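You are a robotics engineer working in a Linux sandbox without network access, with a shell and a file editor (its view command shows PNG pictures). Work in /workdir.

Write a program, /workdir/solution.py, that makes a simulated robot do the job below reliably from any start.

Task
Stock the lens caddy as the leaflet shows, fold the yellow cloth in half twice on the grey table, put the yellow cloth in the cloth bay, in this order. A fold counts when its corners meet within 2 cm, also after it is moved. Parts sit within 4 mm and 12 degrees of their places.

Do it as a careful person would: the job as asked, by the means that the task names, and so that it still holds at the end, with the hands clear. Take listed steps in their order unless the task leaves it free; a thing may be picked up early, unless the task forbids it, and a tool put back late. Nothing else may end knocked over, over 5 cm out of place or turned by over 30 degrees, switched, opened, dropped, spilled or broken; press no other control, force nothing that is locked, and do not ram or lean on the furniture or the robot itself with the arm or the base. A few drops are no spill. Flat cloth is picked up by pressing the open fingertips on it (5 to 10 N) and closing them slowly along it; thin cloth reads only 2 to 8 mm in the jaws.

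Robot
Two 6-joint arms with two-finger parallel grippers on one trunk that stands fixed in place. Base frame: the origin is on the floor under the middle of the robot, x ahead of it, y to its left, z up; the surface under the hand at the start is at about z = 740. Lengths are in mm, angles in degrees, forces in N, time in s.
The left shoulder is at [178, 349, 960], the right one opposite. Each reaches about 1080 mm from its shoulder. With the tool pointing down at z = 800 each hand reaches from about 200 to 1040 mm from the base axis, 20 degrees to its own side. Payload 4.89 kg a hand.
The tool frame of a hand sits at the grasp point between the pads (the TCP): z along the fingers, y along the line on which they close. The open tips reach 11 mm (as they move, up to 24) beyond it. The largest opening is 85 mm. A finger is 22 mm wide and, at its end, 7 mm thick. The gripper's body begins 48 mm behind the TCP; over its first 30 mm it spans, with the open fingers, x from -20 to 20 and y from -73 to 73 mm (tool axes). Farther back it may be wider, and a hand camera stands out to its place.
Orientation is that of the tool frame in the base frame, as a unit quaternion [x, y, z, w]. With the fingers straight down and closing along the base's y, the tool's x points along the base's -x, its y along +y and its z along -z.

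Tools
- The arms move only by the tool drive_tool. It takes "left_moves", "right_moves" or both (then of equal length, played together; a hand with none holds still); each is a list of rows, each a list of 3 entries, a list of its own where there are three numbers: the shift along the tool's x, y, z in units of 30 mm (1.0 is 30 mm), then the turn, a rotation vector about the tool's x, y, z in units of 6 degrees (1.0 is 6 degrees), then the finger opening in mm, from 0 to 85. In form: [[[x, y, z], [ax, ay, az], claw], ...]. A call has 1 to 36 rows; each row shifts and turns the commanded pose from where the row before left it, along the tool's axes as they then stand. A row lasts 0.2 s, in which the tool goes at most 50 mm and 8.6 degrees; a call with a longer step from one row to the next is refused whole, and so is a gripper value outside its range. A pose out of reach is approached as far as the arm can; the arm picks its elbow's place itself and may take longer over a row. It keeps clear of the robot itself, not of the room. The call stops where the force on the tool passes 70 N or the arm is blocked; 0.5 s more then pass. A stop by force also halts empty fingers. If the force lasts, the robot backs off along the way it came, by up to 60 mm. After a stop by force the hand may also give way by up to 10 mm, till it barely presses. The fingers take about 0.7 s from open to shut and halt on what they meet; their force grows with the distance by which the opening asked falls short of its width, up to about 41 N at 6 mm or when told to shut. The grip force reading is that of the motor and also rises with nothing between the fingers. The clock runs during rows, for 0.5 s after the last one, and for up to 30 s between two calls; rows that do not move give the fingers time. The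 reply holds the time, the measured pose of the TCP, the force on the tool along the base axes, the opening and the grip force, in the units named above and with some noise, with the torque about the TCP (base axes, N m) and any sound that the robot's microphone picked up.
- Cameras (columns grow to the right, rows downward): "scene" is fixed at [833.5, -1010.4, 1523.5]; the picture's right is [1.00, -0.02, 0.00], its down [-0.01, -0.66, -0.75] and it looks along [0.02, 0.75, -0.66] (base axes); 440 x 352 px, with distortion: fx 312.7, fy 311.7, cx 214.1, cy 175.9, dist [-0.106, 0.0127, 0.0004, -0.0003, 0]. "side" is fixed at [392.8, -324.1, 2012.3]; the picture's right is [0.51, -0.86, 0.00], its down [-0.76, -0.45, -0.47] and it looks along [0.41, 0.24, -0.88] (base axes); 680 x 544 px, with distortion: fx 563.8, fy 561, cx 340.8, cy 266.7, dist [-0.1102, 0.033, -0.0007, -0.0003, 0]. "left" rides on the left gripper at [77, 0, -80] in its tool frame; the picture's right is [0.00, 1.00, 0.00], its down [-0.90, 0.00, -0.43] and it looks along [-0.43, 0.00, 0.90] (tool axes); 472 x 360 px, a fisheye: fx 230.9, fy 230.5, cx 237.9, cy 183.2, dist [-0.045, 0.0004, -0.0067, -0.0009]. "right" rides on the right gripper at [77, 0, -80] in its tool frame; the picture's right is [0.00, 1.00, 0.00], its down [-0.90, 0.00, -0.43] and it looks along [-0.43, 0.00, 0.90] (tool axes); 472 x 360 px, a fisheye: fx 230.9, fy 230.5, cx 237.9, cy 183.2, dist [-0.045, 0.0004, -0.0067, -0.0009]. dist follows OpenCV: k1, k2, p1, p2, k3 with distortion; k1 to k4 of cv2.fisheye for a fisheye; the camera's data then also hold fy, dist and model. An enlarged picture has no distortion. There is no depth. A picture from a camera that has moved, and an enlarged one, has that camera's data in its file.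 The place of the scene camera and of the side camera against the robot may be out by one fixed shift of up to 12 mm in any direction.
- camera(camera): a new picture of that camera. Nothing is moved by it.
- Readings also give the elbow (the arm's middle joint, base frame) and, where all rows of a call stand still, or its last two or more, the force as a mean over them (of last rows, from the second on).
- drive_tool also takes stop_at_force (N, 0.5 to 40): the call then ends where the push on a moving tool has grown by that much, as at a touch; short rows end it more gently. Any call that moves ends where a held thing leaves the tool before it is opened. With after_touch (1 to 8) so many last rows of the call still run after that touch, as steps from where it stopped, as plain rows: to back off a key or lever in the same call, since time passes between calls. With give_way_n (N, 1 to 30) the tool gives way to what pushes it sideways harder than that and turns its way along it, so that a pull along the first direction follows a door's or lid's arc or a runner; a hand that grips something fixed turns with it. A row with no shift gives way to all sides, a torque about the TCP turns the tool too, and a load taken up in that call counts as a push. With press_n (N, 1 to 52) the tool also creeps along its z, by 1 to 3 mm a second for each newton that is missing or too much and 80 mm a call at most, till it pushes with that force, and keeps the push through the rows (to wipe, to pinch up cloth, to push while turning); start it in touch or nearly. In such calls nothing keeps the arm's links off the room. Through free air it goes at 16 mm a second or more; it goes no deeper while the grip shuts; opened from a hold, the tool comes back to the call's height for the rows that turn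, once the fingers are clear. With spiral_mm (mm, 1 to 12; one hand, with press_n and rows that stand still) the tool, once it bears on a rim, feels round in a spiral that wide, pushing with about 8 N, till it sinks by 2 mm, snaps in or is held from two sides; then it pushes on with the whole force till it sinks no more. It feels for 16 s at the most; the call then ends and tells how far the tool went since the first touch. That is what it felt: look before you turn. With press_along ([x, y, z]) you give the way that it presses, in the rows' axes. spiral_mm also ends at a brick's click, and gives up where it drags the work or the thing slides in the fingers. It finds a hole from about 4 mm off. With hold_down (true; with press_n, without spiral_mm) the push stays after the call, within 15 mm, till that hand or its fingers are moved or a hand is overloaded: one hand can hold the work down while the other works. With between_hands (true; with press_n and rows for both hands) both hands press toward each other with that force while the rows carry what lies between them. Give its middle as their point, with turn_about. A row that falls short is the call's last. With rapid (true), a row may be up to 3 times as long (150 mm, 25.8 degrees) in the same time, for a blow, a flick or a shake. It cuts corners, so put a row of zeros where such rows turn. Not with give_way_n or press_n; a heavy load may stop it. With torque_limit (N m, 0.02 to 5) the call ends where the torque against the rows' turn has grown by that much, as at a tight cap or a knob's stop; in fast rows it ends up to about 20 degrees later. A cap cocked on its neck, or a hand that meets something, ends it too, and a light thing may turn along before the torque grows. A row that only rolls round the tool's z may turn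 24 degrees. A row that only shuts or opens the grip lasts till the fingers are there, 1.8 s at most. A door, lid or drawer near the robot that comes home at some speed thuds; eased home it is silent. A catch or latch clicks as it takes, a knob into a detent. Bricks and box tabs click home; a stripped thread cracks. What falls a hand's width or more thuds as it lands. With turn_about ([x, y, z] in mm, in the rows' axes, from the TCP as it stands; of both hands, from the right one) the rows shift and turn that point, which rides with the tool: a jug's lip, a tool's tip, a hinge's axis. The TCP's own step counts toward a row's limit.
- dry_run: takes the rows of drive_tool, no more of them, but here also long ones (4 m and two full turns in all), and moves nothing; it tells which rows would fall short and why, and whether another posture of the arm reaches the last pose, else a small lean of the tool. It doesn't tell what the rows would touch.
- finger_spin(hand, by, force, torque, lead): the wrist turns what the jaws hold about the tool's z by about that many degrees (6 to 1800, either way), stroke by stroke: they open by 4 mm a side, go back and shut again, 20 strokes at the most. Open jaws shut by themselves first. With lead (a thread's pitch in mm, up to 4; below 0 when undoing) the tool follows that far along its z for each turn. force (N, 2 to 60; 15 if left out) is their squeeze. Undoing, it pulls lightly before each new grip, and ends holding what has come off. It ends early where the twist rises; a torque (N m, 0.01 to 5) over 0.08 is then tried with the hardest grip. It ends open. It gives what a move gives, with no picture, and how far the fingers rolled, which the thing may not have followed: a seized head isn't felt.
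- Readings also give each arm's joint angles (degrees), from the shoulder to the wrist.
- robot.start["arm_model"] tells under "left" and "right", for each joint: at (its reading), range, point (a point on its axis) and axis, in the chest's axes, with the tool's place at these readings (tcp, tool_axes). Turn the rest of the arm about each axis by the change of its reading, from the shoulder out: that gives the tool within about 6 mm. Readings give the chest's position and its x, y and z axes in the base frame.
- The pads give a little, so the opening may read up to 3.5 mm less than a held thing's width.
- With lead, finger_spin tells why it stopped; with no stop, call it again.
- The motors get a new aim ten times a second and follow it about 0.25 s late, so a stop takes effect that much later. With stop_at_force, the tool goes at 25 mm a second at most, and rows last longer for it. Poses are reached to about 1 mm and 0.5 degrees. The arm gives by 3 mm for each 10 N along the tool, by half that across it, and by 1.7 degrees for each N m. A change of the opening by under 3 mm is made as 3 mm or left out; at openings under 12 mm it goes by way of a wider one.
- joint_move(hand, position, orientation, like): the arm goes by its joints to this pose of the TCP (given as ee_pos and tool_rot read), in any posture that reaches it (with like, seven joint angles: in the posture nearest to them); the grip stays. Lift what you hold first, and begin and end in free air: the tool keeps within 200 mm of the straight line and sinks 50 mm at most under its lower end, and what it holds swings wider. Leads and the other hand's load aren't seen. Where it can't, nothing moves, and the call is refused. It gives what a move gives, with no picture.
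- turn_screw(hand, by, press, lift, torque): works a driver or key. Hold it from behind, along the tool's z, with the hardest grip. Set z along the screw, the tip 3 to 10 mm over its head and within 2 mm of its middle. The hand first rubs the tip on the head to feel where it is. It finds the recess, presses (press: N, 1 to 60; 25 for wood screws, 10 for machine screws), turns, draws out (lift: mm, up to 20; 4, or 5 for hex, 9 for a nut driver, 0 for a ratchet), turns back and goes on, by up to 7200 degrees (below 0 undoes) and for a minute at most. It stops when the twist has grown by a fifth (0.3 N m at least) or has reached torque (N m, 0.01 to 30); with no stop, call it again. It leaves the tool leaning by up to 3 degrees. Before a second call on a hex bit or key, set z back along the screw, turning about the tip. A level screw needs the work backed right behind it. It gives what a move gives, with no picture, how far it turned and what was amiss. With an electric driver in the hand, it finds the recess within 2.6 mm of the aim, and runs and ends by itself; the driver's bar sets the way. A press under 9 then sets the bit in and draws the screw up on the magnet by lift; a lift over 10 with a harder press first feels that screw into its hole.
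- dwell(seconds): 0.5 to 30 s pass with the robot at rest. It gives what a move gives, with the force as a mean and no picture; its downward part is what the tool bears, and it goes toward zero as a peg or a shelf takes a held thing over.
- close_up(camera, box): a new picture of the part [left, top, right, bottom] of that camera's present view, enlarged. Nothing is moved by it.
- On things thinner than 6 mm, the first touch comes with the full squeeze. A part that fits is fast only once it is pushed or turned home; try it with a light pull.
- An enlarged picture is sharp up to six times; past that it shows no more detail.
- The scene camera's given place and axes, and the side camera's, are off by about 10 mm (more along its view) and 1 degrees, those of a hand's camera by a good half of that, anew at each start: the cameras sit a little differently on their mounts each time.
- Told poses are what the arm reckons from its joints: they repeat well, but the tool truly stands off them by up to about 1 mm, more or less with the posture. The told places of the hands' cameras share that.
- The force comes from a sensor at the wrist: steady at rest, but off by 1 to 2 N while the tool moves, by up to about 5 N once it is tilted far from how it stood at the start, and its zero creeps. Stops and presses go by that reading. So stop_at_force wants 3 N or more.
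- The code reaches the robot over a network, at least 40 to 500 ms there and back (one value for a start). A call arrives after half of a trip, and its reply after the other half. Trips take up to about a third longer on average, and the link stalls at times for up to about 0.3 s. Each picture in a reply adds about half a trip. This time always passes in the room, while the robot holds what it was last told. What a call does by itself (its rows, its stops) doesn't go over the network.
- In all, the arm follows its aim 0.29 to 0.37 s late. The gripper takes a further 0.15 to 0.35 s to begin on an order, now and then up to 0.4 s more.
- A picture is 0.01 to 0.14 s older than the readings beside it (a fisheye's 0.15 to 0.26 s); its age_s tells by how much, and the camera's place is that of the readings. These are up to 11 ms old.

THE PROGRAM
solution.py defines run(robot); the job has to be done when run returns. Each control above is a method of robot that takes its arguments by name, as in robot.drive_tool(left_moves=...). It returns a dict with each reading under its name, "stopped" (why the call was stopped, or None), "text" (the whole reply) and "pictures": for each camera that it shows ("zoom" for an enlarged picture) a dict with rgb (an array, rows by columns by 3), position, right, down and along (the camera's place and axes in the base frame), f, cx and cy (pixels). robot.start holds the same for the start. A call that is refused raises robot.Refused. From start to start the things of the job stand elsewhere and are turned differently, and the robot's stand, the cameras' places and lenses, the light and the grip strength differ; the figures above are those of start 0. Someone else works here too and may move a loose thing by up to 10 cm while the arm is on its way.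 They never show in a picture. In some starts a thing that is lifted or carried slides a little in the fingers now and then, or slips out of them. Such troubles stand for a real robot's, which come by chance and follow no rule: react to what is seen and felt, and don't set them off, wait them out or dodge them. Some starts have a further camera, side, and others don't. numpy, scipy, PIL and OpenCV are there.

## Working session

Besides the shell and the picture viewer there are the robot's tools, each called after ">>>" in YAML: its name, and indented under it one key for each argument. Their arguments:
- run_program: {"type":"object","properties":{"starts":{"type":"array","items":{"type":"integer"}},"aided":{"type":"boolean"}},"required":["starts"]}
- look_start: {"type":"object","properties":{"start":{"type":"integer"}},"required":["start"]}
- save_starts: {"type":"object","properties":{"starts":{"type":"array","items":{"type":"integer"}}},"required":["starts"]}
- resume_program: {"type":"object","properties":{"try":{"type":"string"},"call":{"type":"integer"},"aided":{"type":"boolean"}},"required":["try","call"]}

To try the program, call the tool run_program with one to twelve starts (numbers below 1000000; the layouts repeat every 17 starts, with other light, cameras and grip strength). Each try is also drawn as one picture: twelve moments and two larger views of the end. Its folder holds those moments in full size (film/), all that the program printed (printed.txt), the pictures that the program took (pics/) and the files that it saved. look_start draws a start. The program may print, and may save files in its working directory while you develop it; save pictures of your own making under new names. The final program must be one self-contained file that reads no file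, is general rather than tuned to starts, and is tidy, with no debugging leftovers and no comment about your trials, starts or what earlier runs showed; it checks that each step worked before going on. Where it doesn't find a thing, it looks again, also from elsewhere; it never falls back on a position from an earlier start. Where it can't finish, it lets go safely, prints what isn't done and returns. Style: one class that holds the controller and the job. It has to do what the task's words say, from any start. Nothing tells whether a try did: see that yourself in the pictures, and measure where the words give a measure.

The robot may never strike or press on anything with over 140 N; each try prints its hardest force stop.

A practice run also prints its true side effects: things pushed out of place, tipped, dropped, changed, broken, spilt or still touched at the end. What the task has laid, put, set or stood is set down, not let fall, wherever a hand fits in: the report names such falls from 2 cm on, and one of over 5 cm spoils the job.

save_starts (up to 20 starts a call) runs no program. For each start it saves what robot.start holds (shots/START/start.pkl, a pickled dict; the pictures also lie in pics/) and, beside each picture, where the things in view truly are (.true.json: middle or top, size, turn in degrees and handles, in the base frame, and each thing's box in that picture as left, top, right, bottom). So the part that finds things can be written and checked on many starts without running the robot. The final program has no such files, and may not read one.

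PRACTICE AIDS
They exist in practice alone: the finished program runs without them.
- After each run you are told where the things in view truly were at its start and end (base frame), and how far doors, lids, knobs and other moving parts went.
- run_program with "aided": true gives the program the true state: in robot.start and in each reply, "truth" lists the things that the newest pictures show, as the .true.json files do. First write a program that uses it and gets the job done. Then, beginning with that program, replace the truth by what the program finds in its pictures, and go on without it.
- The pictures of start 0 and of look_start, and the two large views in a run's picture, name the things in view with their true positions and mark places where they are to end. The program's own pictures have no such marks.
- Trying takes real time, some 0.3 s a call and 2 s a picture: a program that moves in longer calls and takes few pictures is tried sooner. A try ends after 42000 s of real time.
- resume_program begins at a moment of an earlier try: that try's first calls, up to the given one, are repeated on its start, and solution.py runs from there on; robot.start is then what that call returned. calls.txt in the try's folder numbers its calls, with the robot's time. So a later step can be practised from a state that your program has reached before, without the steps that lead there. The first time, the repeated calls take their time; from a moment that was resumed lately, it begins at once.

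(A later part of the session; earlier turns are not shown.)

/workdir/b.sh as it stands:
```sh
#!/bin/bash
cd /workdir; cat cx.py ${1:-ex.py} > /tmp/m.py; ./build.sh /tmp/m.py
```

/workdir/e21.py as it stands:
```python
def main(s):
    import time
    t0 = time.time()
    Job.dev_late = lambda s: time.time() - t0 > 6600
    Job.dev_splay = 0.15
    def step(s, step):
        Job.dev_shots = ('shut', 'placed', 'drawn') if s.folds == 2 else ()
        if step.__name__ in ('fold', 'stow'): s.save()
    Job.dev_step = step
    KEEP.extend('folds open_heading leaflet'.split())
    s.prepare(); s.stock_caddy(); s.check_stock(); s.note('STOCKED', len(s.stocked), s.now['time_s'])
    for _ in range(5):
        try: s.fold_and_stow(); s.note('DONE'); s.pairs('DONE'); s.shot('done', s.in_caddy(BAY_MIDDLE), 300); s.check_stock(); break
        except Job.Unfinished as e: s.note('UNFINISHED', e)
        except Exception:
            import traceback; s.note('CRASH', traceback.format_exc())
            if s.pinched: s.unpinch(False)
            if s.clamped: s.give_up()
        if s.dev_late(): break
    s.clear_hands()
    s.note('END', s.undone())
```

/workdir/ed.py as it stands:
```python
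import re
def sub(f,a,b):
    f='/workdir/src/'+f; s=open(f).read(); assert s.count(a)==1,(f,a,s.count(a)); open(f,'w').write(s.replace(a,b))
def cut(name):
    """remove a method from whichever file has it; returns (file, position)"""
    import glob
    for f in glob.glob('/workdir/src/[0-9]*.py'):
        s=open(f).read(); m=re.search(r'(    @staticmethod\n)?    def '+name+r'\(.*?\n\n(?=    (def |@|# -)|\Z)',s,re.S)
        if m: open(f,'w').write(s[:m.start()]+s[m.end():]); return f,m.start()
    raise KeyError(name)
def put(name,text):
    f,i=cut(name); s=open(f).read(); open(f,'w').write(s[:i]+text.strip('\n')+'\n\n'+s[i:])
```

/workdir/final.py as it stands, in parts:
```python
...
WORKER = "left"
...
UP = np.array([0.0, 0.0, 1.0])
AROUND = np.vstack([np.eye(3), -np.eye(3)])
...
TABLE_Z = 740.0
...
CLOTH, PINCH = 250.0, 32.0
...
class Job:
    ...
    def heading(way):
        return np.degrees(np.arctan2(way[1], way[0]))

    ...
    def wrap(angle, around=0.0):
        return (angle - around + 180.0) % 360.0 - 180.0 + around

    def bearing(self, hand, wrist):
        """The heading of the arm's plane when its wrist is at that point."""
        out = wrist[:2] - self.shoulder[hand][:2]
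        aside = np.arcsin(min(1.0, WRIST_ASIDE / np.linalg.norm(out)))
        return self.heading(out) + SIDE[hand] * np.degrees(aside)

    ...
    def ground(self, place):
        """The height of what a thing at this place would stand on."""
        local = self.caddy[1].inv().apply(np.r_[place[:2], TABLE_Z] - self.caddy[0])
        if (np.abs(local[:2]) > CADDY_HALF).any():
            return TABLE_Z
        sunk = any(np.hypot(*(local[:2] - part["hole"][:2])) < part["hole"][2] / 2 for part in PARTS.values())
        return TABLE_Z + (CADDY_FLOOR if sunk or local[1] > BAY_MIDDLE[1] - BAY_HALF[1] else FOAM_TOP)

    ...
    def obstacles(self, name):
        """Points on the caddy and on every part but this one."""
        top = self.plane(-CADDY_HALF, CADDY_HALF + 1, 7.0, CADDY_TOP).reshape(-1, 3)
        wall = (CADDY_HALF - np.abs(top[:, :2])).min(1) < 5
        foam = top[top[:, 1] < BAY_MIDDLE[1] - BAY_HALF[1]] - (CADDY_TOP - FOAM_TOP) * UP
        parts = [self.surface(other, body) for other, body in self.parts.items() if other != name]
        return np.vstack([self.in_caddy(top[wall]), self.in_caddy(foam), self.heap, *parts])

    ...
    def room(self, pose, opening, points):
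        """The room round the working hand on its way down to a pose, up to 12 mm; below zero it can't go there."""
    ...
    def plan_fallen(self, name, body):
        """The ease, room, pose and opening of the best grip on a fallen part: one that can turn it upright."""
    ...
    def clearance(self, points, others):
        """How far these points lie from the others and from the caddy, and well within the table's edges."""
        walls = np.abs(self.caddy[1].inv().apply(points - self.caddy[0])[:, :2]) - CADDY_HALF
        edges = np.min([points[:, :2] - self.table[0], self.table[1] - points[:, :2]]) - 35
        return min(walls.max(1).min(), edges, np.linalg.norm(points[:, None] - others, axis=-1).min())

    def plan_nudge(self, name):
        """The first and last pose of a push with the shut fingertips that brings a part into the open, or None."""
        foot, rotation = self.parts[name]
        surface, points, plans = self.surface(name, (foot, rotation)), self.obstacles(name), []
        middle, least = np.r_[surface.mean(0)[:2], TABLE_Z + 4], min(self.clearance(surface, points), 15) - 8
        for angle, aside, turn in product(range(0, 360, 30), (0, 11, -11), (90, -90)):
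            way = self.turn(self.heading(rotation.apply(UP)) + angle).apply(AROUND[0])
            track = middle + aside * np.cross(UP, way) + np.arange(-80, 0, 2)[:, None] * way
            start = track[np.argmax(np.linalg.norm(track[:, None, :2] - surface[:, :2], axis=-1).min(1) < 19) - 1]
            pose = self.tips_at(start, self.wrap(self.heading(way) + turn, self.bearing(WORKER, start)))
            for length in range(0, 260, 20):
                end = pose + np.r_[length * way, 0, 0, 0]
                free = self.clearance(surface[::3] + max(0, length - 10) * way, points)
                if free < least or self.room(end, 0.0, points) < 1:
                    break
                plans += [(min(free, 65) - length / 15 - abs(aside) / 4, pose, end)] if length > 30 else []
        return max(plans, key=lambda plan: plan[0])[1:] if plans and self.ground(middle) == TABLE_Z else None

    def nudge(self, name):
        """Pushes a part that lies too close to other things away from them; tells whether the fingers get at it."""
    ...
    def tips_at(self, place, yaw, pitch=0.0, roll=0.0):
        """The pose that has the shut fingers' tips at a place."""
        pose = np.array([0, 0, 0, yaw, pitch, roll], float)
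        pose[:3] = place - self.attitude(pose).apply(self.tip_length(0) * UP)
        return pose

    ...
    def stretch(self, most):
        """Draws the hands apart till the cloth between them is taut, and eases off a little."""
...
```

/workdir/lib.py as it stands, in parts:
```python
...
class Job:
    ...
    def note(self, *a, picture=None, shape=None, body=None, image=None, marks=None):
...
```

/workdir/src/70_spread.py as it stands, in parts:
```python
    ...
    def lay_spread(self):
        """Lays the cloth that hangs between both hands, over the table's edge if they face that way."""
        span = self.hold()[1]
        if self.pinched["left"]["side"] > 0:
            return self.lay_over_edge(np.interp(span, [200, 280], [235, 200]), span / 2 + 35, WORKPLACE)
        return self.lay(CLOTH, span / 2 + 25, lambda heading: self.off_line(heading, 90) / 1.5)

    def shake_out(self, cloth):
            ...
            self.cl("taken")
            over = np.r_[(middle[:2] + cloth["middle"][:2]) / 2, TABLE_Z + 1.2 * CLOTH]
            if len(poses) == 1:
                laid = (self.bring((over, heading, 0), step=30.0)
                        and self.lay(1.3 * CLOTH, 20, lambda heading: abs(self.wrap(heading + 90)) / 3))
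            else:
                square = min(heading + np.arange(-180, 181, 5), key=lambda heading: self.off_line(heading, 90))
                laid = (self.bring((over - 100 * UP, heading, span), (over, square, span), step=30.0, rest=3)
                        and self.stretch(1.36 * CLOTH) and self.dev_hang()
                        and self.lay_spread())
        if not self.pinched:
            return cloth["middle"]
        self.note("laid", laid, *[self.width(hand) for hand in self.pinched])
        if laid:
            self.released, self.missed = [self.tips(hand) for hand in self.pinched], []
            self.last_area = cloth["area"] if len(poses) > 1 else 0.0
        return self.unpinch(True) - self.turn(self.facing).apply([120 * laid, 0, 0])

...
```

```bash
cd /workdir && python3 - <<'E'
from ed import *
put('plan_nudge','''    def plan_nudge(self, name):
        """The first and last pose of a push with the shut fingertips after which a part can be gripped, or None."""
        foot, rotation = self.parts[name]
        surface, points, pushes = self.surface(name, (foot, rotation)), self.obstacles(name), {}
        middle, least = np.r_[surface.mean(0)[:2], TABLE_Z + 4], min(self.clearance(surface, points), 15) - 8
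        for angle, aside, turn in product(range(0, 360, 30), (0, 11, -11), (90, -90)):
            way = self.turn(self.heading(rotation.apply(UP)) + angle).apply(AROUND[0])
            track = middle + aside * np.cross(UP, way) + np.arange(-80, 0, 2)[:, None] * way
            start = track[np.argmax(np.linalg.norm(track[:, None, :2] - surface[:, :2], axis=-1).min(1) < 19) - 1]
            pose = self.tips_at(start, self.wrap(self.heading(way) + turn, self.bearing(WORKER, start)))
            for length in range(0, 260, 20):
                end, shift = pose + np.r_[length * way, 0, 0, 0], max(0, length - 10) * way
                if self.clearance(surface[::3] + shift, points) < least or self.room(end, 0.0, points) < 1:
                    break
                if length % 40 == 20 and length > 40 and (angle, length) not in pushes:
                    pushes[angle, length] = self.plan_fallen(name, (foot + shift, rotation))[0] - length / 40, pose, end
        self.note("nudge", name, *max(pushes.values(), key=lambda push: push[0], default=[None]))
        return max(pushes.values(), key=lambda push: push[0])[1:] if pushes and self.ground(middle) == TABLE_Z else None
''')
E
python3 strip.py; ./b.sh e21.py; python3 t80.py | grep -E "nudge|cpu|---|^[0-9]"; cp -r src src_old_1030; sed -n '/def fold_and_stow/,$p' final.py; sed -n '/def fold(/,/def give_up/p' final.py;  sed -n '/def shake_out(/,/def rectangle/p' final.py; grep -n -i -E "start [0-9]|trial|earlier|debug|dev_|note|truth" final.py
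```

```text
2547 lines; 0 over 120; longest 120
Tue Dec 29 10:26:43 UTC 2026
--- flush cases
nudge inspection torch -6.2 [759.8  47.6 768.3  94.    0.    0. ] [819.7  51.8 768.3  94.    0.    0. ]
cpu 4.502774477005005
nudge lens brush 3.5 [668.6 170.  768.3   4.    0.    0. ] [675.6  70.2 768.3   4.    0.    0. ]
cpu 10.455437421798706
cpu 3.2643182277679443
cpu 1.0342729091644287
cpu 2.043017625808716
--- 84
nudge inspection torch -10.5 [646.6 321.1 768.3 103.5   0.    0. ] [860.5 372.5 768.3 103.5   0.    0. ]
4.47445011138916
    def fold_and_stow(self):
        """Folds the cloth twice and puts it into the bay, laying it out anew whenever a step has turned out badly."""
        self.find_edge()
        near = self.survey_room()
        while len(self.steps) < MOST_STEPS:
            cloth = self.find_cloth(near)
            self.stowed = self.ground(cloth["middle"]) > TABLE_Z
            if self.stowed and self.folds == 2 and self.in_bay(cloth) and self.misfit(cloth) < 1.25 + self.slack():
                return
            step, *side = self.next_step(cloth)
            self.steps.append(step)
            self.tries += 1
            near = step(cloth, *side)
        raise self.Unfinished("the cloth could not be folded neatly")

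    def clear_hands(self):
        """Sets down whatever the hands still hold, and draws them back."""
        if self.held:
            self.set_down()
        if self.pinched:
            self.unpinch(False)
        if self.clamped:
            self.give_up()
        self.assemble({})

    def undone(self):
        """What is missing from the job."""
        missing = [f"the {name} is not in its hole" for name in PARTS if name not in self.stocked]
        missing += ["the cloth is not folded twice"] * (self.folds < 2)
        return missing + ["the cloth is not in its bay"] * (not self.stowed)

    def attempt(self, step):
        """Tells whether a step ran to its end, and says why if it didn't."""
        try:
            step()
        except (self.Unfinished, self.robot.Refused, ArithmeticError, LookupError, ValueError) as trouble:
            print(f"{step.__name__} stopped: {trouble}")
            return False
        return True

    def complete(self, step):
        """Tries a step up to three times, letting go safely after each failure; tells whether it ran to its end."""
        for _ in range(3):
            if self.attempt(step):
                return True
            self.attempt(self.clear_hands)
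        return False

    def do(self):
        """Does the job as far as it can be done, and tells what is left."""
        for step in (self.prepare, self.stock_caddy, self.check_stock, self.fold_and_stow, self.check_stock):
            if not self.complete(step):
                break
        self.attempt(self.clear_hands)
        print("Not done: " + "; ".join(self.undone()) if self.undone() else "The job is done.")


def run(robot):
    Job(robot).do()
    def fold(self, cloth, side):
        """Folds the cloth, whose near side stands out over the table's edge, in half.

        It is lifted by that side's corners and its other half is drawn in over the edge, which smooths it.
        Returns the place near which it then lies.
        """
        def lanes(corners):
            return {hand: corner[1] - SIDE[hand] * INSET for hand, corner in zip(HANDS, corners)}

        origin = np.array([self.table[0][0], side[:, 1].mean(), TABLE_Z])
        _, flats = self.plan_fold(origin[1], np.ptp(side[:, 1]))
        corners = self.tab_corners(cloth, side) if flats and self.approach(flats, lanes(side)) else None
        if corners is None or not self.clamp(flats, lanes(corners)):
            return cloth["middle"]
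        origin[1] = self.station[0][1]
        if not (self.carry(*self.stations(FOLD_HANG, origin), step=20.0, rest=5)
                and self.carry(*self.stations(FOLD_DRAW, origin), step=18.0, rest=3)
                and self.bring_corners_together(corners - origin + [GAP, 0, 0])):
            return self.give_up()
        self.open_heading = self.open_heading + self.station[1] if self.folds else 180.0
        self.folds, self.tries = self.folds + 1, 0
        self.unclamp(32)
        return self.station[0] + [50, 0, 0]

    def bring_corners_together(self, held):
        """Lays the held corners, given from the middle between the fingertips, back on those that lie on the table.

        Those shift as the cloth bends over, so they are looked at anew on the way. Tells whether they lay well.
        """
        free = np.array([self.table[0][0] + TRAILING, self.station[0][1], TABLE_Z]) + held * [-1, 1, 0]
        # A cloth that is folded once has its own corners only on its open side.
        shares = 0.5 + self.folds * np.sign(np.sin(np.radians(self.open_heading))) * np.array([0.5, -0.5])
        for way, step, most in ((FOLD_BACK, 12.0, 13), (FOLD_DOWN, 5.0, 20), (FOLD_DOWN[-1:], 3.0, 20)):
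            views = [self.see_corner(hand, guess, self.station[1]) for hand, guess in zip(HANDS, free)]
            if None in views:
                return False
            guesses, free = free, np.array([corner for corner, _, _ in views])
            heading = self.heading(free[0] - free[1]) - self.heading(held[0] - held[1])
            flaws = [self.bluntness(points, corner, self.corner_ways(hand, heading))
                     for hand, share, (corner, points, _) in zip(HANDS, shares, views) if share]
            flaws.append(abs(np.linalg.norm(held[0] - held[1]) - np.linalg.norm(free[0] - free[1])))
            flaws.append((free - guesses)[:, 0].max() - 9)
            meeting = shares @ (free - self.turn(heading).apply(held)) + [2 * self.folds, 0, 3 * self.folds - 2]
            if (max(flaws) > most + 8 * self.slack()
                    or not self.carry(*self.stations(way, meeting, heading), step=step, rest=3)):
                return False
        return True

    def give_up(self):
    def shake_out(self, cloth):
        """Takes the cloth up by its best corners and lays it out anew; returns the place near which it then lies."""
        # Small, and no larger than before two hands last laid it: it is doubled up and has to hang from one corner.
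        doubled = cloth["area"] < min(0.45, self.last_area + 0.04) or self.folds == 2
        holds = self.corner_holds(cloth, not doubled) + (self.edge_holds(cloth) if cloth["area"] > 0.75 else [])
        holds = [(value + self.chance.normal(0, 0.04), places) for value, places in holds]
        self.folds = self.tries = 0
        best, poses = -np.inf, None
        for value, places in sorted(holds, key=lambda hold: -hold[0]):
            if value > best + 0.02:
                cost, *plan = self.plan_hold(cloth, places)
                if value - cost / 400 > best:
                    best, (poses, heading), anchor = value - cost / 400, plan, np.mean(places, 0)
        if poses is None:
            raise self.Unfinished("the cloth lies out of reach")
        laid = False
        if self.pinch(cloth, poses, heading, PINCH, anchor if len(poses) > 1 else None):
            middle, span = self.hold()
            over = np.r_[(middle[:2] + cloth["middle"][:2]) / 2, TABLE_Z + 1.2 * CLOTH]
            if len(poses) == 1:
                laid = (self.bring((over, heading, 0), step=30.0)
                        and self.lay(1.3 * CLOTH, 20, lambda heading: abs(self.wrap(heading + 90)) / 3))
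            else:
                square = min(heading + np.arange(-180, 181, 5), key=lambda heading: self.off_line(heading, 90))
                laid = (self.bring((over - 100 * UP, heading, span), (over, square, span), step=30.0, rest=3)
                        and self.stretch(1.36 * CLOTH)
                        and self.lay_spread())
        if not self.pinched:
            return cloth["middle"]
        if laid:
            self.released, self.missed = [self.tips(hand) for hand in self.pinched], []
            self.last_area = cloth["area"] if len(poses) > 1 else 0.0
        return self.unpinch(True) - self.turn(self.facing).apply([120 * laid, 0, 0])

    @staticmethod
    def rectangle(cloth):
```

```bash
cd /workdir && python3 - <<'E'
from ed import *
sub('70_spread.py','''                        and self.stretch(1.36 * CLOTH) and self.dev_hang()
                        and self.lay_spread())''','''                        and self.stretch(1.36 * CLOTH) and self.dev_hang() and self.lay_spread())''')
E
python3 strip.py && cp final.py solution.py && cp final.py final_049.py && python3 -m py_compile solution.py && df -h /workdir | tail -1; du -sh runs/048_start85 runs
```

```text
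2546 lines; 0 over 120; longest 120
/dev/vda        252G  6.6G   75G   9% /
91M	runs/048_start85
4.1G	runs
```

>>> run_program:
  starts: [96,97,98,99,100,101,102,103,104,105,106,107]

```text
start 96: the program ran to its end; ended at 1101 s after 539 calls; force stops 0; side effects: none; picture: runs/049_start96/film.png
truly, at the start (base frame, mm): lens caddy middle [810.0, 74.0, 754.0], turned 164.0 degrees; spare lens middle [598.0, -78.0, 761.0], turned -15.0 degrees; air blower middle [614.0, 99.0, 789.0], turned -22.0 degrees; wipes tin middle [591.0, 219.0, 768.0], turned 26.0 degrees; lens fluid bottle middle [780.0, 347.0, 780.0], turned -44.0 degrees; swab tube middle [570.0, 320.0, 778.0], turned 78.0 degrees; lens brush middle [842.0, 306.0, 778.0], turned -110.0 degrees; inspection torch middle [709.0, 349.0, 777.0], turned 149.0 degrees; yellow cloth middle [720.0, -227.0, 756.0], its own corners [[699.0, -112.0, 742.0], [712.0, -198.0, 741.0], [811.0, -301.0, 741.0], [659.0, -239.0, 741.0]], 26% lying open; grey table top [749.0, -155.0, 740.0], turned -90.0 degrees; cloth bay top [791.0, 7.0, 744.0], turned 164.0 degrees
truly, at the end (base frame, mm): lens caddy middle [810.0, 74.0, 754.0], turned 164.0 degrees; spare lens middle [878.0, 111.0, 765.0], turned 4.0 degrees; air blower middle [816.0, 129.0, 793.0], turned -16.0 degrees; wipes tin middle [762.0, 144.0, 772.0], turned 143.0 degrees; lens fluid bottle middle [904.0, 176.0, 784.0], turned -56.0 degrees; swab tube middle [858.0, 189.0, 782.0], turned 67.0 degrees; lens brush middle [817.0, 201.0, 782.0], turned -137.0 degrees; inspection torch middle [778.0, 212.0, 781.0], turned 137.0 degrees; yellow cloth middle [795.0, 10.0, 748.0], its own corners [[747.0, 79.0, 745.0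], [756.0, 86.0, 746.0], [749.0, 79.0, 761.0], [751.0, 78.0, 752.0]], 27% lying open; grey table top [749.0, -155.0, 740.0], turned -90.0 degrees; cloth bay top [791.0, 8.0, 744.0], turned 164.0 degrees
The job is done.

start 97: the program ran to its end; ended at 1053 s after 473 calls; force stops 0; side effects: none; picture: runs/049_start97/film.png
truly, at the start (base frame, mm): lens caddy middle [828.0, 34.0, 754.0], turned -146.0 degrees; spare lens middle [610.0, -14.0, 761.0], turned -55.0 degrees; air blower middle [614.0, 171.0, 789.0], turned 38.0 degrees; wipes tin middle [817.0, 260.0, 768.0], turned -158.0 degrees; lens fluid bottle middle [666.0, 324.0, 780.0], turned -62.0 degrees; swab tube middle [774.0, 315.0, 778.0], turned -155.0 degrees; lens brush middle [699.0, 277.0, 778.0], turned -174.0 degrees; inspection torch middle [840.0, 316.0, 777.0], turned 9.0 degrees; yellow cloth middle [770.0, -277.0, 756.0], its own corners [[749.0, -162.0, 742.0], [762.0, -248.0, 741.0], [861.0, -351.0, 741.0], [709.0, -289.0, 741.0]], 26% lying open; grey table top [799.0, -205.0, 740.0], turned -90.0 degrees; cloth bay top [867.0, -23.0, 744.0], turned -146.0 degrees
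truly, at the end (base frame, mm): lens caddy middle [829.0, 34.0, 754.0], turned -146.0 degrees; spare lens middle [844.0, 110.0, 765.0], turned -26.0 degrees; air blower middle [789.0, 73.0, 793.0], turned 44.0 degrees; wipes tin middle [745.0, 43.0, 772.0], turned -87.0 degrees; lens fluid bottle middle [810.0, 173.0, 784.0], turned -14.0 degrees; swab tube middle [770.0, 145.0, 782.0], turned -109.0 degrees; lens brush middle [736.0, 122.0, 782.0], turned -156.0 degrees; inspection torch middle [702.0, 98.0, 781.0], turned 22.0 degrees; yellow cloth middle [871.0, -19.0, 747.0], its own corners [[788.0, -5.0, 751.0], [788.0, -6.0, 751.0], [790.0, -6.0, 745.0], [789.0, -5.0, 754.0]], 26% lying open; grey table top [799.0, -205.0, 740.0], turned -90.0 degrees; cloth bay top [867.0, -23.0, 744.0], turned -146.0 degrees
The job is done.

start 98: the program ran to its end; ended at 1728 s after 817 calls; force stops 1, the hardest at 70 N; side effects: none; picture: runs/049_start98/film.png
truly, at the start (base frame, mm): lens caddy middle [849.0, 215.0, 754.0], turned -86.0 degrees; spare lens middle [620.0, 156.0, 761.0], turned -5.0 degrees; air blower middle [842.0, 9.0, 789.0], turned 160.0 degrees; wipes tin middle [876.0, 406.0, 768.0], turned -119.0 degrees; lens fluid bottle middle [691.0, -8.0, 780.0], turned -122.0 degrees; swab tube middle [811.0, 375.0, 778.0], turned 122.0 degrees; lens brush middle [602.0, 361.0, 778.0], turned 131.0 degrees; inspection torch middle [569.0, 285.0, 777.0], turned 117.0 degrees; yellow cloth middle [721.0, -199.0, 753.0], its own corners [[715.0, -86.0, 742.0], [739.0, -166.0, 741.0], [782.0, -283.0, 741.0], [691.0, -195.0, 769.0]], 23% lying open; grey table top [799.0, -105.0, 740.0], turned -90.0 degrees; cloth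 bay top [918.0, 220.0, 744.0], turned -86.0 degrees; leaflet middle [943.0, -475.0, 873.0], turned -90.0 degrees
truly, at the end (base frame, mm): lens caddy middle [849.0, 215.0, 754.0], turned -86.0 degrees; spare lens middle [790.0, 267.0, 765.0], turned -87.0 degrees; air blower middle [795.0, 201.0, 793.0], turned 167.0 degrees; wipes tin middle [800.0, 146.0, 772.0], turned -178.0 degrees; lens fluid bottle middle [720.0, 269.0, 784.0], turned -101.0 degrees; swab tube middle [723.0, 220.0, 782.0], turned 69.0 degrees; lens brush middle [726.0, 179.0, 782.0], turned 24.0 degrees; inspection torch middle [730.0, 138.0, 781.0], turned 58.0 degrees; yellow cloth middle [914.0, 215.0, 748.0], its own corners [[850.0, 274.0, 748.0], [852.0, 268.0, 751.0], [851.0, 273.0, 745.0], [853.0, 269.0, 746.0]], 26% lying open; grey table top [799.0, -105.0, 740.0], turned -90.0 degrees; cloth bay top [918.0, 221.0, 744.0], turned -86.0 degrees
The job is done.

start 99: the program ran to its end; ended at 980 s after 477 calls; force stops 0; side effects: none; picture: runs/049_start99/film.png
truly, at the start (base frame, mm): lens caddy middle [804.0, 162.0, 754.0], turned -87.0 degrees; spare lens middle [812.0, -44.0, 761.0], turned -108.0 degrees; air blower middle [720.0, 374.0, 789.0], turned 106.0 degrees; wipes tin middle [624.0, 15.0, 768.0], turned -72.0 degrees; lens fluid bottle middle [725.0, 303.0, 780.0], turned 89.0 degrees; swab tube middle [870.0, 364.0, 778.0], turned 82.0 degrees; lens brush middle [971.0, 359.0, 778.0], turned -106.0 degrees; inspection torch middle [601.0, 266.0, 777.0], turned -4.0 degrees; yellow cloth middle [731.0, -234.0, 753.0], its own corners [[719.0, -114.0, 742.0], [738.0, -202.0, 741.0], [779.0, -333.0, 741.0], [797.0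, -212.0, 742.0]], 31% lying open; grey table top [799.0, -155.0, 740.0], turned -90.0 degrees; cloth bay top [873.0, 166.0, 744.0], turned -87.0 degrees
truly, at the end (base frame, mm): lens caddy middle [804.0, 162.0, 754.0], turned -87.0 degrees; spare lens middle [749.0, 214.0, 765.0], turned -151.0 degrees; air blower middle [750.0, 150.0, 793.0], turned 17.0 degrees; wipes tin middle [754.0, 96.0, 772.0], turned -113.0 degrees; lens fluid bottle middle [678.0, 221.0, 784.0], turned 2.0 degrees; swab tube middle [680.0, 171.0, 782.0], turned 26.0 degrees; lens brush middle [682.0, 129.0, 782.0], turned -44.0 degrees; inspection torch middle [684.0, 89.0, 781.0], turned -69.0 degrees; yellow cloth middle [869.0, 170.0, 748.0], its own corners [[813.0, 108.0, 748.0], [820.0, 102.0, 748.0], [817.0, 103.0, 745.0], [814.0, 109.0, 752.0]], 26% lying open; grey table top [799.0, -155.0, 740.0], turned -90.0 degrees; cloth bay top [873.0, 166.0, 744.0], turned -87.0 degrees
The job is done.

start 100: the program ran to its end; ended at 1016 s after 492 calls; force stops 0; side effects: none; picture: runs/049_start100/film.png
truly, at the start (base frame, mm): lens caddy middle [850.0, 51.0, 754.0], turned -180.0 degrees; spare lens middle [681.0, -87.0, 761.0], turned -4.0 degrees; air blower middle [814.0, 274.0, 789.0], turned 100.0 degrees; wipes tin middle [603.0, -16.0, 768.0], turned -131.0 degrees; lens fluid bottle middle [943.0, 252.0, 780.0], turned 32.0 degrees; swab tube middle [689.0, 279.0, 778.0], turned -106.0 degrees; lens brush middle [590.0, 44.0, 778.0], turned -153.0 degrees; inspection torch middle [1009.0, 257.0, 777.0], turned 54.0 degrees; yellow cloth middle [770.0, -277.0, 756.0], its own corners [[749.0, -162.0, 742.0], [762.0, -248.0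, 741.0], [861.0, -351.0, 741.0], [709.0, -289.0, 741.0]], 26% lying open; grey table top [799.0, -205.0, 740.0], turned -90.0 degrees; cloth bay top [850.0, -18.0, 744.0], turned -180.0 degrees
truly, at the end (base frame, mm): lens caddy middle [850.0, 51.0, 754.0], turned -180.0 degrees; spare lens middle [905.0, 105.0, 765.0], turned 13.0 degrees; air blower middle [839.0, 104.0, 793.0], turned 88.0 degrees; wipes tin middle [785.0, 105.0, 772.0], turned -116.0 degrees; lens fluid bottle middle [914.0, 175.0, 784.0], turned 57.0 degrees; swab tube middle [866.0, 174.0, 782.0], turned -92.0 degrees; lens brush middle [824.0, 175.0, 782.0], turned -148.0 degrees; inspection torch middle [782.0, 175.0, 781.0], turned 47.0 degrees; yellow cloth middle [854.0, -19.0, 747.0], its own corners [[793.0, 41.0, 745.0], [791.0, 38.0, 750.0], [791.0, 41.0, 752.0], [795.0, 39.0, 754.0]], 25% lying open; grey table top [799.0, -205.0, 740.0], turned -90.0 degrees; cloth bay top [850.0, -18.0, 744.0], turned -180.0 degrees
The job is done.

start 101: the program ran to its end; ended at 946 s after 489 calls; force stops 0; side effects: none; picture: runs/049_start101/film.png
truly, at the start (base frame, mm): lens caddy middle [754.0, 225.0, 754.0], turned -79.0 degrees; spare lens middle [754.0, 0.0, 761.0], turned -90.0 degrees; air blower middle [630.0, 28.0, 789.0], turned 76.0 degrees; wipes tin middle [539.0, 305.0, 768.0], turned 178.0 degrees; lens fluid bottle middle [583.0, 388.0, 780.0], turned -85.0 degrees; swab tube middle [848.0, 399.0, 778.0], turned 71.0 degrees; lens brush middle [676.0, 447.0, 778.0], turned 105.0 degrees; inspection torch middle [772.0, 377.0, 777.0], turned 88.0 degrees; yellow cloth middle [655.0, -180.0, 756.0], its own corners [[628.0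, -82.0, 741.0], [621.0, -166.0, 741.0], [731.0, -279.0, 741.0], [585.0, -177.0, 741.0]], 29% lying open; grey table top [749.0, -105.0, 740.0], turned -90.0 degrees; cloth bay top [822.0, 239.0, 744.0], turned -79.0 degrees
truly, at the end (base frame, mm): lens caddy middle [754.0, 225.0, 754.0], turned -79.0 degrees; spare lens middle [690.0, 269.0, 765.0], turned -119.0 degrees; air blower middle [703.0, 204.0, 793.0], turned 62.0 degrees; wipes tin middle [714.0, 152.0, 772.0], turned 114.0 degrees; lens fluid bottle middle [619.0, 263.0, 784.0], turned -169.0 degrees; swab tube middle [630.0, 216.0, 782.0], turned 15.0 degrees; lens brush middle [638.0, 175.0, 782.0], turned -1.0 degrees; inspection torch middle [646.0, 134.0, 781.0], turned 26.0 degrees; yellow cloth middle [826.0, 237.0, 748.0], its own corners [[892.0, 185.0, 745.0], [887.0, 185.0, 745.0], [903.0, 196.0, 755.0], [892.0, 185.0, 750.0]], 27% lying open; grey table top [749.0, -105.0, 740.0], turned -90.0 degrees; cloth bay top [822.0, 239.0, 744.0], turned -79.0 degrees
The job is done.

start 102: the program ran to its end; ended at 1140 s after 566 calls; force stops 0; side effects: none; picture: runs/049_start102/film.png
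truly, at the start (base frame, mm): lens caddy middle [888.0, 132.0, 754.0], turned -106.0 degrees; spare lens middle [679.0, 311.0, 761.0], turned 109.0 degrees; air blower middle [642.0, 235.0, 789.0], turned 8.0 degrees; wipes tin middle [851.0, 449.0, 768.0], turned 130.0 degrees; lens fluid bottle middle [952.0, 482.0, 780.0], turned 16.0 degrees; swab tube middle [1010.0, 310.0, 778.0], turned 74.0 degrees; lens brush middle [784.0, 340.0, 778.0], turned 14.0 degrees; inspection torch middle [857.0, 318.0, 777.0], turned 77.0 degrees; yellow cloth middle [820.0, -127.0, 756.0], its own corners [[799.0, -12.0, 742.0], [812.0, -98.0, 741.0], [911.0, -201.0, 741.0], [759.0, -139.0, 741.0]], 26% lying open; grey table top [849.0, -55.0, 740.0], turned -90.0 degrees; cloth bay top [955.0, 113.0, 744.0], turned -106.0 degrees
truly, at the end (base frame, mm): lens caddy middle [888.0, 132.0, 754.0], turned -106.0 degrees; spare lens middle [851.0, 199.0, 765.0], turned 160.0 degrees; air blower middle [832.0, 136.0, 793.0], turned -48.0 degrees; wipes tin middle [818.0, 84.0, 772.0], turned 44.0 degrees; lens fluid bottle middle [786.0, 226.0, 784.0], turned 29.0 degrees; swab tube middle [773.0, 180.0, 782.0], turned 130.0 degrees; lens brush middle [762.0, 140.0, 782.0], turned -112.0 degrees; inspection torch middle [750.0, 99.0, 781.0], turned -10.0 degrees; yellow cloth middle [950.0, 110.0, 748.0], its own corners [[916.0, 187.0, 745.0], [919.0, 182.0, 755.0], [910.0, 183.0, 755.0], [917.0, 188.0, 747.0]], 26% lying open; grey table top [849.0, -55.0, 740.0], turned -90.0 degrees; cloth bay top [955.0, 113.0, 744.0], turned -106.0 degrees
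The job is done.

start 103: the program ran to its end; ended at 979 s after 474 calls; force stops 0; side effects: none; picture: runs/049_start103/film.png
truly, at the start (base frame, mm): lens caddy middle [747.0, 116.0, 754.0], turned -105.0 degrees; spare lens middle [621.0, 337.0, 761.0], turned -152.0 degrees; air blower middle [508.0, 125.0, 789.0], turned -51.0 degrees; wipes tin middle [744.0, 332.0, 768.0], turned -39.0 degrees; lens fluid bottle middle [516.0, 258.0, 780.0], turned 106.0 degrees; swab tube middle [533.0, 204.0, 778.0], turned -127.0 degrees; lens brush middle [687.0, 279.0, 778.0], turned 57.0 degrees; inspection torch middle [868.0, 274.0, 777.0], turned -145.0 degrees; yellow cloth middle [609.0, -264.0, 754.0], its own corners [[617.0, -139.0, 742.0], [644.0, -228.0, 741.0], [659.0, -372.0, 741.0], [596.0, -252.0, 778.0]], 21% lying open; grey table top [699.0, -155.0, 740.0], turned -90.0 degrees; cloth bay top [813.0, 98.0, 744.0], turned -105.0 degrees
truly, at the end (base frame, mm): lens caddy middle [747.0, 116.0, 754.0], turned -105.0 degrees; spare lens middle [708.0, 182.0, 765.0], turned -112.0 degrees; air blower middle [692.0, 120.0, 793.0], turned -66.0 degrees; wipes tin middle [678.0, 68.0, 772.0], turned -111.0 degrees; lens fluid bottle middle [642.0, 209.0, 784.0], turned -147.0 degrees; swab tube middle [630.0, 162.0, 782.0], turned 171.0 degrees; lens brush middle [619.0, 120.0, 782.0], turned 111.0 degrees; inspection torch middle [609.0, 81.0, 781.0], turned -104.0 degrees; yellow cloth middle [814.0, 101.0, 749.0], its own corners [[742.0, 54.0, 746.0], [739.0, 61.0, 749.0], [740.0, 58.0, 745.0], [753.0, 49.0, 748.0]], 26% lying open; grey table top [699.0, -155.0, 740.0], turned -90.0 degrees; cloth bay top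 [813.0, 98.0, 744.0], turned -105.0 degrees
The job is done.

start 104: the program ran to its end; ended at 1142 s after 467 calls; force stops 0; side effects: none; picture: runs/049_start104/film.png
truly, at the start (base frame, mm): lens caddy middle [814.0, 152.0, 754.0], turned -91.0 degrees; spare lens middle [566.0, 1.0, 761.0], turned -147.0 degrees; air blower middle [735.0, -4.0, 789.0], turned 119.0 degrees; wipes tin middle [647.0, 381.0, 768.0], turned -11.0 degrees; lens fluid bottle middle [581.0, 194.0, 780.0], turned -120.0 degrees; swab tube middle [595.0, 300.0, 778.0], turned -64.0 degrees; lens brush middle [785.0, 368.0, 778.0], turned -169.0 degrees; inspection torch middle [861.0, 303.0, 777.0], turned -105.0 degrees; yellow cloth middle [665.0, -258.0, 756.0], its own corners [[654.0, -147.0, 743.0], [656.0, -233.0, 741.0], [717.0, -368.0, 743.0], [676.0, -225.0, 764.0]], 25% lying open; grey table top [749.0, -155.0, 740.0], turned -90.0 degrees; cloth bay top [883.0, 150.0, 744.0], turned -91.0 degrees
truly, at the end (base frame, mm): lens caddy middle [814.0, 152.0, 754.0], turned -91.0 degrees; spare lens middle [761.0, 208.0, 765.0], turned 174.0 degrees; air blower middle [759.0, 143.0, 793.0], turned 86.0 degrees; wipes tin middle [759.0, 89.0, 772.0], turned -86.0 degrees; lens fluid bottle middle [691.0, 218.0, 784.0], turned 164.0 degrees; swab tube middle [690.0, 169.0, 782.0], turned -116.0 degrees; lens brush middle [690.0, 128.0, 782.0], turned 81.0 degrees; inspection torch middle [688.0, 87.0, 781.0], turned -173.0 degrees; yellow cloth middle [879.0, 154.0, 748.0], its own corners [[819.0, 94.0, 750.0], [823.0, 92.0, 746.0], [820.0, 93.0, 745.0], [817.0, 96.0, 754.0]], 27% lying open; grey table top [749.0, -155.0, 740.0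], turned -90.0 degrees; cloth bay top [883.0, 150.0, 744.0], turned -91.0 degrees
The job is done.

start 105: the program ran to its end; ended at 941 s after 448 calls; force stops 0; side effects: none; picture: runs/049_start105/film.png
truly, at the start (base frame, mm): lens caddy middle [835.0, 209.0, 754.0], turned 176.0 degrees; spare lens middle [625.0, 73.0, 761.0], turned -116.0 degrees; air blower middle [813.0, 422.0, 789.0], turned 110.0 degrees; wipes tin middle [602.0, 405.0, 768.0], turned 57.0 degrees; lens fluid bottle middle [791.0, 492.0, 780.0], turned 76.0 degrees; swab tube middle [879.0, 474.0, 778.0], turned 68.0 degrees; lens brush middle [743.0, 431.0, 778.0], turned 92.0 degrees; inspection torch middle [681.0, 417.0, 777.0], turned 58.0 degrees; yellow cloth middle [739.0, -146.0, 756.0], its own corners [[701.0, -50.0, 741.0], [745.0, -137.0, 741.0], [813.0, -233.0, 741.0], [791.0, -96.0, 741.0]], 30% lying open; grey table top [799.0, -55.0, 740.0], turned -90.0 degrees; cloth bay top [830.0, 140.0, 744.0], turned 176.0 degrees
truly, at the end (base frame, mm): lens caddy middle [835.0, 209.0, 754.0], turned 176.0 degrees; spare lens middle [893.0, 260.0, 765.0], turned -98.0 degrees; air blower middle [828.0, 264.0, 793.0], turned 128.0 degrees; wipes tin middle [775.0, 267.0, 772.0], turned 42.0 degrees; lens fluid bottle middle [906.0, 328.0, 784.0], turned 53.0 degrees; swab tube middle [857.0, 331.0, 782.0], turned 69.0 degrees; lens brush middle [816.0, 334.0, 782.0], turned 63.0 degrees; inspection torch middle [774.0, 337.0, 781.0], turned 49.0 degrees; yellow cloth middle [835.0, 142.0, 748.0], its own corners [[783.0, 207.0, 749.0], [776.0, 197.0, 756.0], [773.0, 203.0, 750.0], [776.0, 200.0, 749.0]], 26% lying open; grey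 table top [799.0, -55.0, 740.0], turned -90.0 degrees; cloth bay top [830.0, 140.0, 744.0], turned 176.0 degrees
The job is done.

start 106: the program ran to its end; ended at 1111 s after 572 calls; force stops 0; side effects: none; picture: runs/049_start106/film.png
truly, at the start (base frame, mm): lens caddy middle [705.0, 203.0, 754.0], turned -89.0 degrees; spare lens middle [494.0, 17.0, 761.0], turned -1.0 degrees; air blower middle [477.0, 405.0, 789.0], turned 8.0 degrees; wipes tin middle [457.0, 327.0, 768.0], turned 104.0 degrees; lens fluid bottle middle [596.0, -21.0, 780.0], turned 26.0 degrees; swab tube middle [589.0, 65.0, 778.0], turned 51.0 degrees; lens brush middle [448.0, 172.0, 778.0], turned -138.0 degrees; inspection torch middle [513.0, 321.0, 777.0], turned -152.0 degrees; yellow cloth middle [551.0, -170.0, 754.0], its own corners [[542.0, -52.0, 743.0], [558.0, -146.0, 741.0], [599.0, -256.0, 741.0], [588.0, -156.0, 741.0]], 30% lying open; grey table top [649.0, -105.0, 740.0], turned -90.0 degrees; cloth bay top [774.0, 203.0, 744.0], turned -89.0 degrees
truly, at the end (base frame, mm): lens caddy middle [705.0, 202.0, 754.0], turned -89.0 degrees; spare lens middle [651.0, 257.0, 765.0], turned -31.0 degrees; air blower middle [651.0, 192.0, 793.0], turned -58.0 degrees; wipes tin middle [652.0, 137.0, 772.0], turned 49.0 degrees; lens fluid bottle middle [580.0, 264.0, 784.0], turned 143.0 degrees; swab tube middle [581.0, 216.0, 782.0], turned 15.0 degrees; lens brush middle [581.0, 174.0, 782.0], turned -43.0 degrees; inspection torch middle [582.0, 133.0, 781.0], turned 137.0 degrees; yellow cloth middle [772.0, 205.0, 748.0], its own corners [[713.0, 144.0, 745.0], [713.0, 144.0, 753.0], [713.0, 142.0, 751.0], [717.0,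 146.0, 749.0]], 25% lying open; grey table top [649.0, -105.0, 740.0], turned -90.0 degrees; cloth bay top [774.0, 203.0, 744.0], turned -89.0 degrees; leaflet middle [793.0, -475.0, 873.0], turned -90.0 degrees
The job is done.

start 107: the program ran to its end; ended at 850 s after 452 calls; force stops 0; side effects: none; picture: runs/049_start107/film.png
truly, at the start (base frame, mm): lens caddy middle [845.0, 165.0, 754.0], turned -86.0 degrees; spare lens middle [634.0, -50.0, 761.0], turned 116.0 degrees; air blower middle [633.0, 120.0, 789.0], turned -175.0 degrees; wipes tin middle [638.0, 196.0, 768.0], turned -128.0 degrees; lens fluid bottle middle [604.0, 287.0, 780.0], turned 99.0 degrees; swab tube middle [777.0, 333.0, 778.0], turned -30.0 degrees; lens brush middle [624.0, 51.0, 778.0], turned 107.0 degrees; inspection torch middle [713.0, -22.0, 777.0], turned 21.0 degrees; yellow cloth middle [735.0, -210.0, 754.0], its own corners [[701.0, -98.0, 742.0], [749.0, -162.0, 741.0], [813.0, -267.0, 741.0], [758.0, -213.0, 749.0]], 24% lying open; grey table top [799.0, -155.0, 740.0], turned -90.0 degrees; cloth bay top [914.0, 170.0, 744.0], turned -86.0 degrees; leaflet middle [943.0, -525.0, 873.0], turned -90.0 degrees
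truly, at the end (base frame, mm): lens caddy middle [845.0, 165.0, 754.0], turned -86.0 degrees; spare lens middle [787.0, 216.0, 765.0], turned 80.0 degrees; air blower middle [792.0, 152.0, 793.0], turned -170.0 degrees; wipes tin middle [796.0, 97.0, 772.0], turned -173.0 degrees; lens fluid bottle middle [717.0, 221.0, 784.0], turned 13.0 degrees; swab tube middle [720.0, 172.0, 782.0], turned -84.0 degrees; lens brush middle [722.0, 130.0, 782.0], turned 25.0 degrees; inspection torch middle [726.0, 89.0, 781.0], turned -21.0 degrees; yellow cloth middle [921.0, 165.0, 748.0], its own corners [[977.0, 230.0, 747.0], [973.0, 226.0, 750.0], [975.0, 232.0, 749.0], [968.0, 231.0, 748.0]], 26% lying open; grey table top [799.0, -155.0, 740.0], turned -90.0 degrees; cloth bay top [914.0, 170.0, 744.0], turned -86.0 degrees
The job is done.
```

```bash
cd /workdir; ls runs | tail -15; md5sum solution.py final.py final_049.py; ls runs/049_start98; wc -l solution.py
```

```text
048_start93
048_start94
048_start95
049_start100
049_start101
049_start102
049_start103
049_start104
049_start105
049_start106
049_start107
049_start96
049_start97
049_start98
049_start99
ff27bf1d10be6da829320924c52b23dd  solution.py
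ff27bf1d10be6da829320924c52b23dd  final.py
ff27bf1d10be6da829320924c52b23dd  final_049.py
calls.txt
film
film.png
pics
printed.txt
solution.py
2546 solution.py
```

```bash
cd /workdir; for s in 96 97 98 99 100 101 102 103 104 105 106 107; do echo "== $s"; cat runs/049_start$s/printed.txt | head -20; wc -l < runs/049_start$s/calls.txt; done; head -30 runs/049_start98/calls.txt | cut -c1-250
```

```text
== 96
The job is done.
539
== 97
The job is done.
473
== 98
The job is done.
817
== 99
The job is done.
477
== 100
The job is done.
492
== 101
The job is done.
489
== 102
The job is done.
566
== 103
The job is done.
474
== 104
The job is done.
467
== 105
The job is done.
448
== 106
The job is done.
572
== 107
The job is done.
452
1 2.4 s drive_tool
2 2.6 s camera
3 5.1 s drive_tool
4 5.2 s camera
5 8.0 s drive_tool
6 11.2 s drive_tool
7 11.4 s camera
8 14.5 s drive_tool
9 14.6 s camera
10 17.2 s drive_tool
11 17.3 s camera
12 20.5 s drive_tool
13 20.6 s camera
14 24.1 s drive_tool
15 24.2 s camera
16 27.2 s drive_tool
17 27.3 s camera
18 30.3 s drive_tool
19 30.4 s camera
20 33.0 s drive_tool
21 33.2 s camera
22 36.1 s drive_tool
23 36.3 s camera
24 39.2 s drive_tool
25 39.4 s camera
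26 42.3 s drive_tool
27 42.5 s close_up
28 45.7 s drive_tool
29 45.9 s close_up
30 50.0 s drive_tool
```

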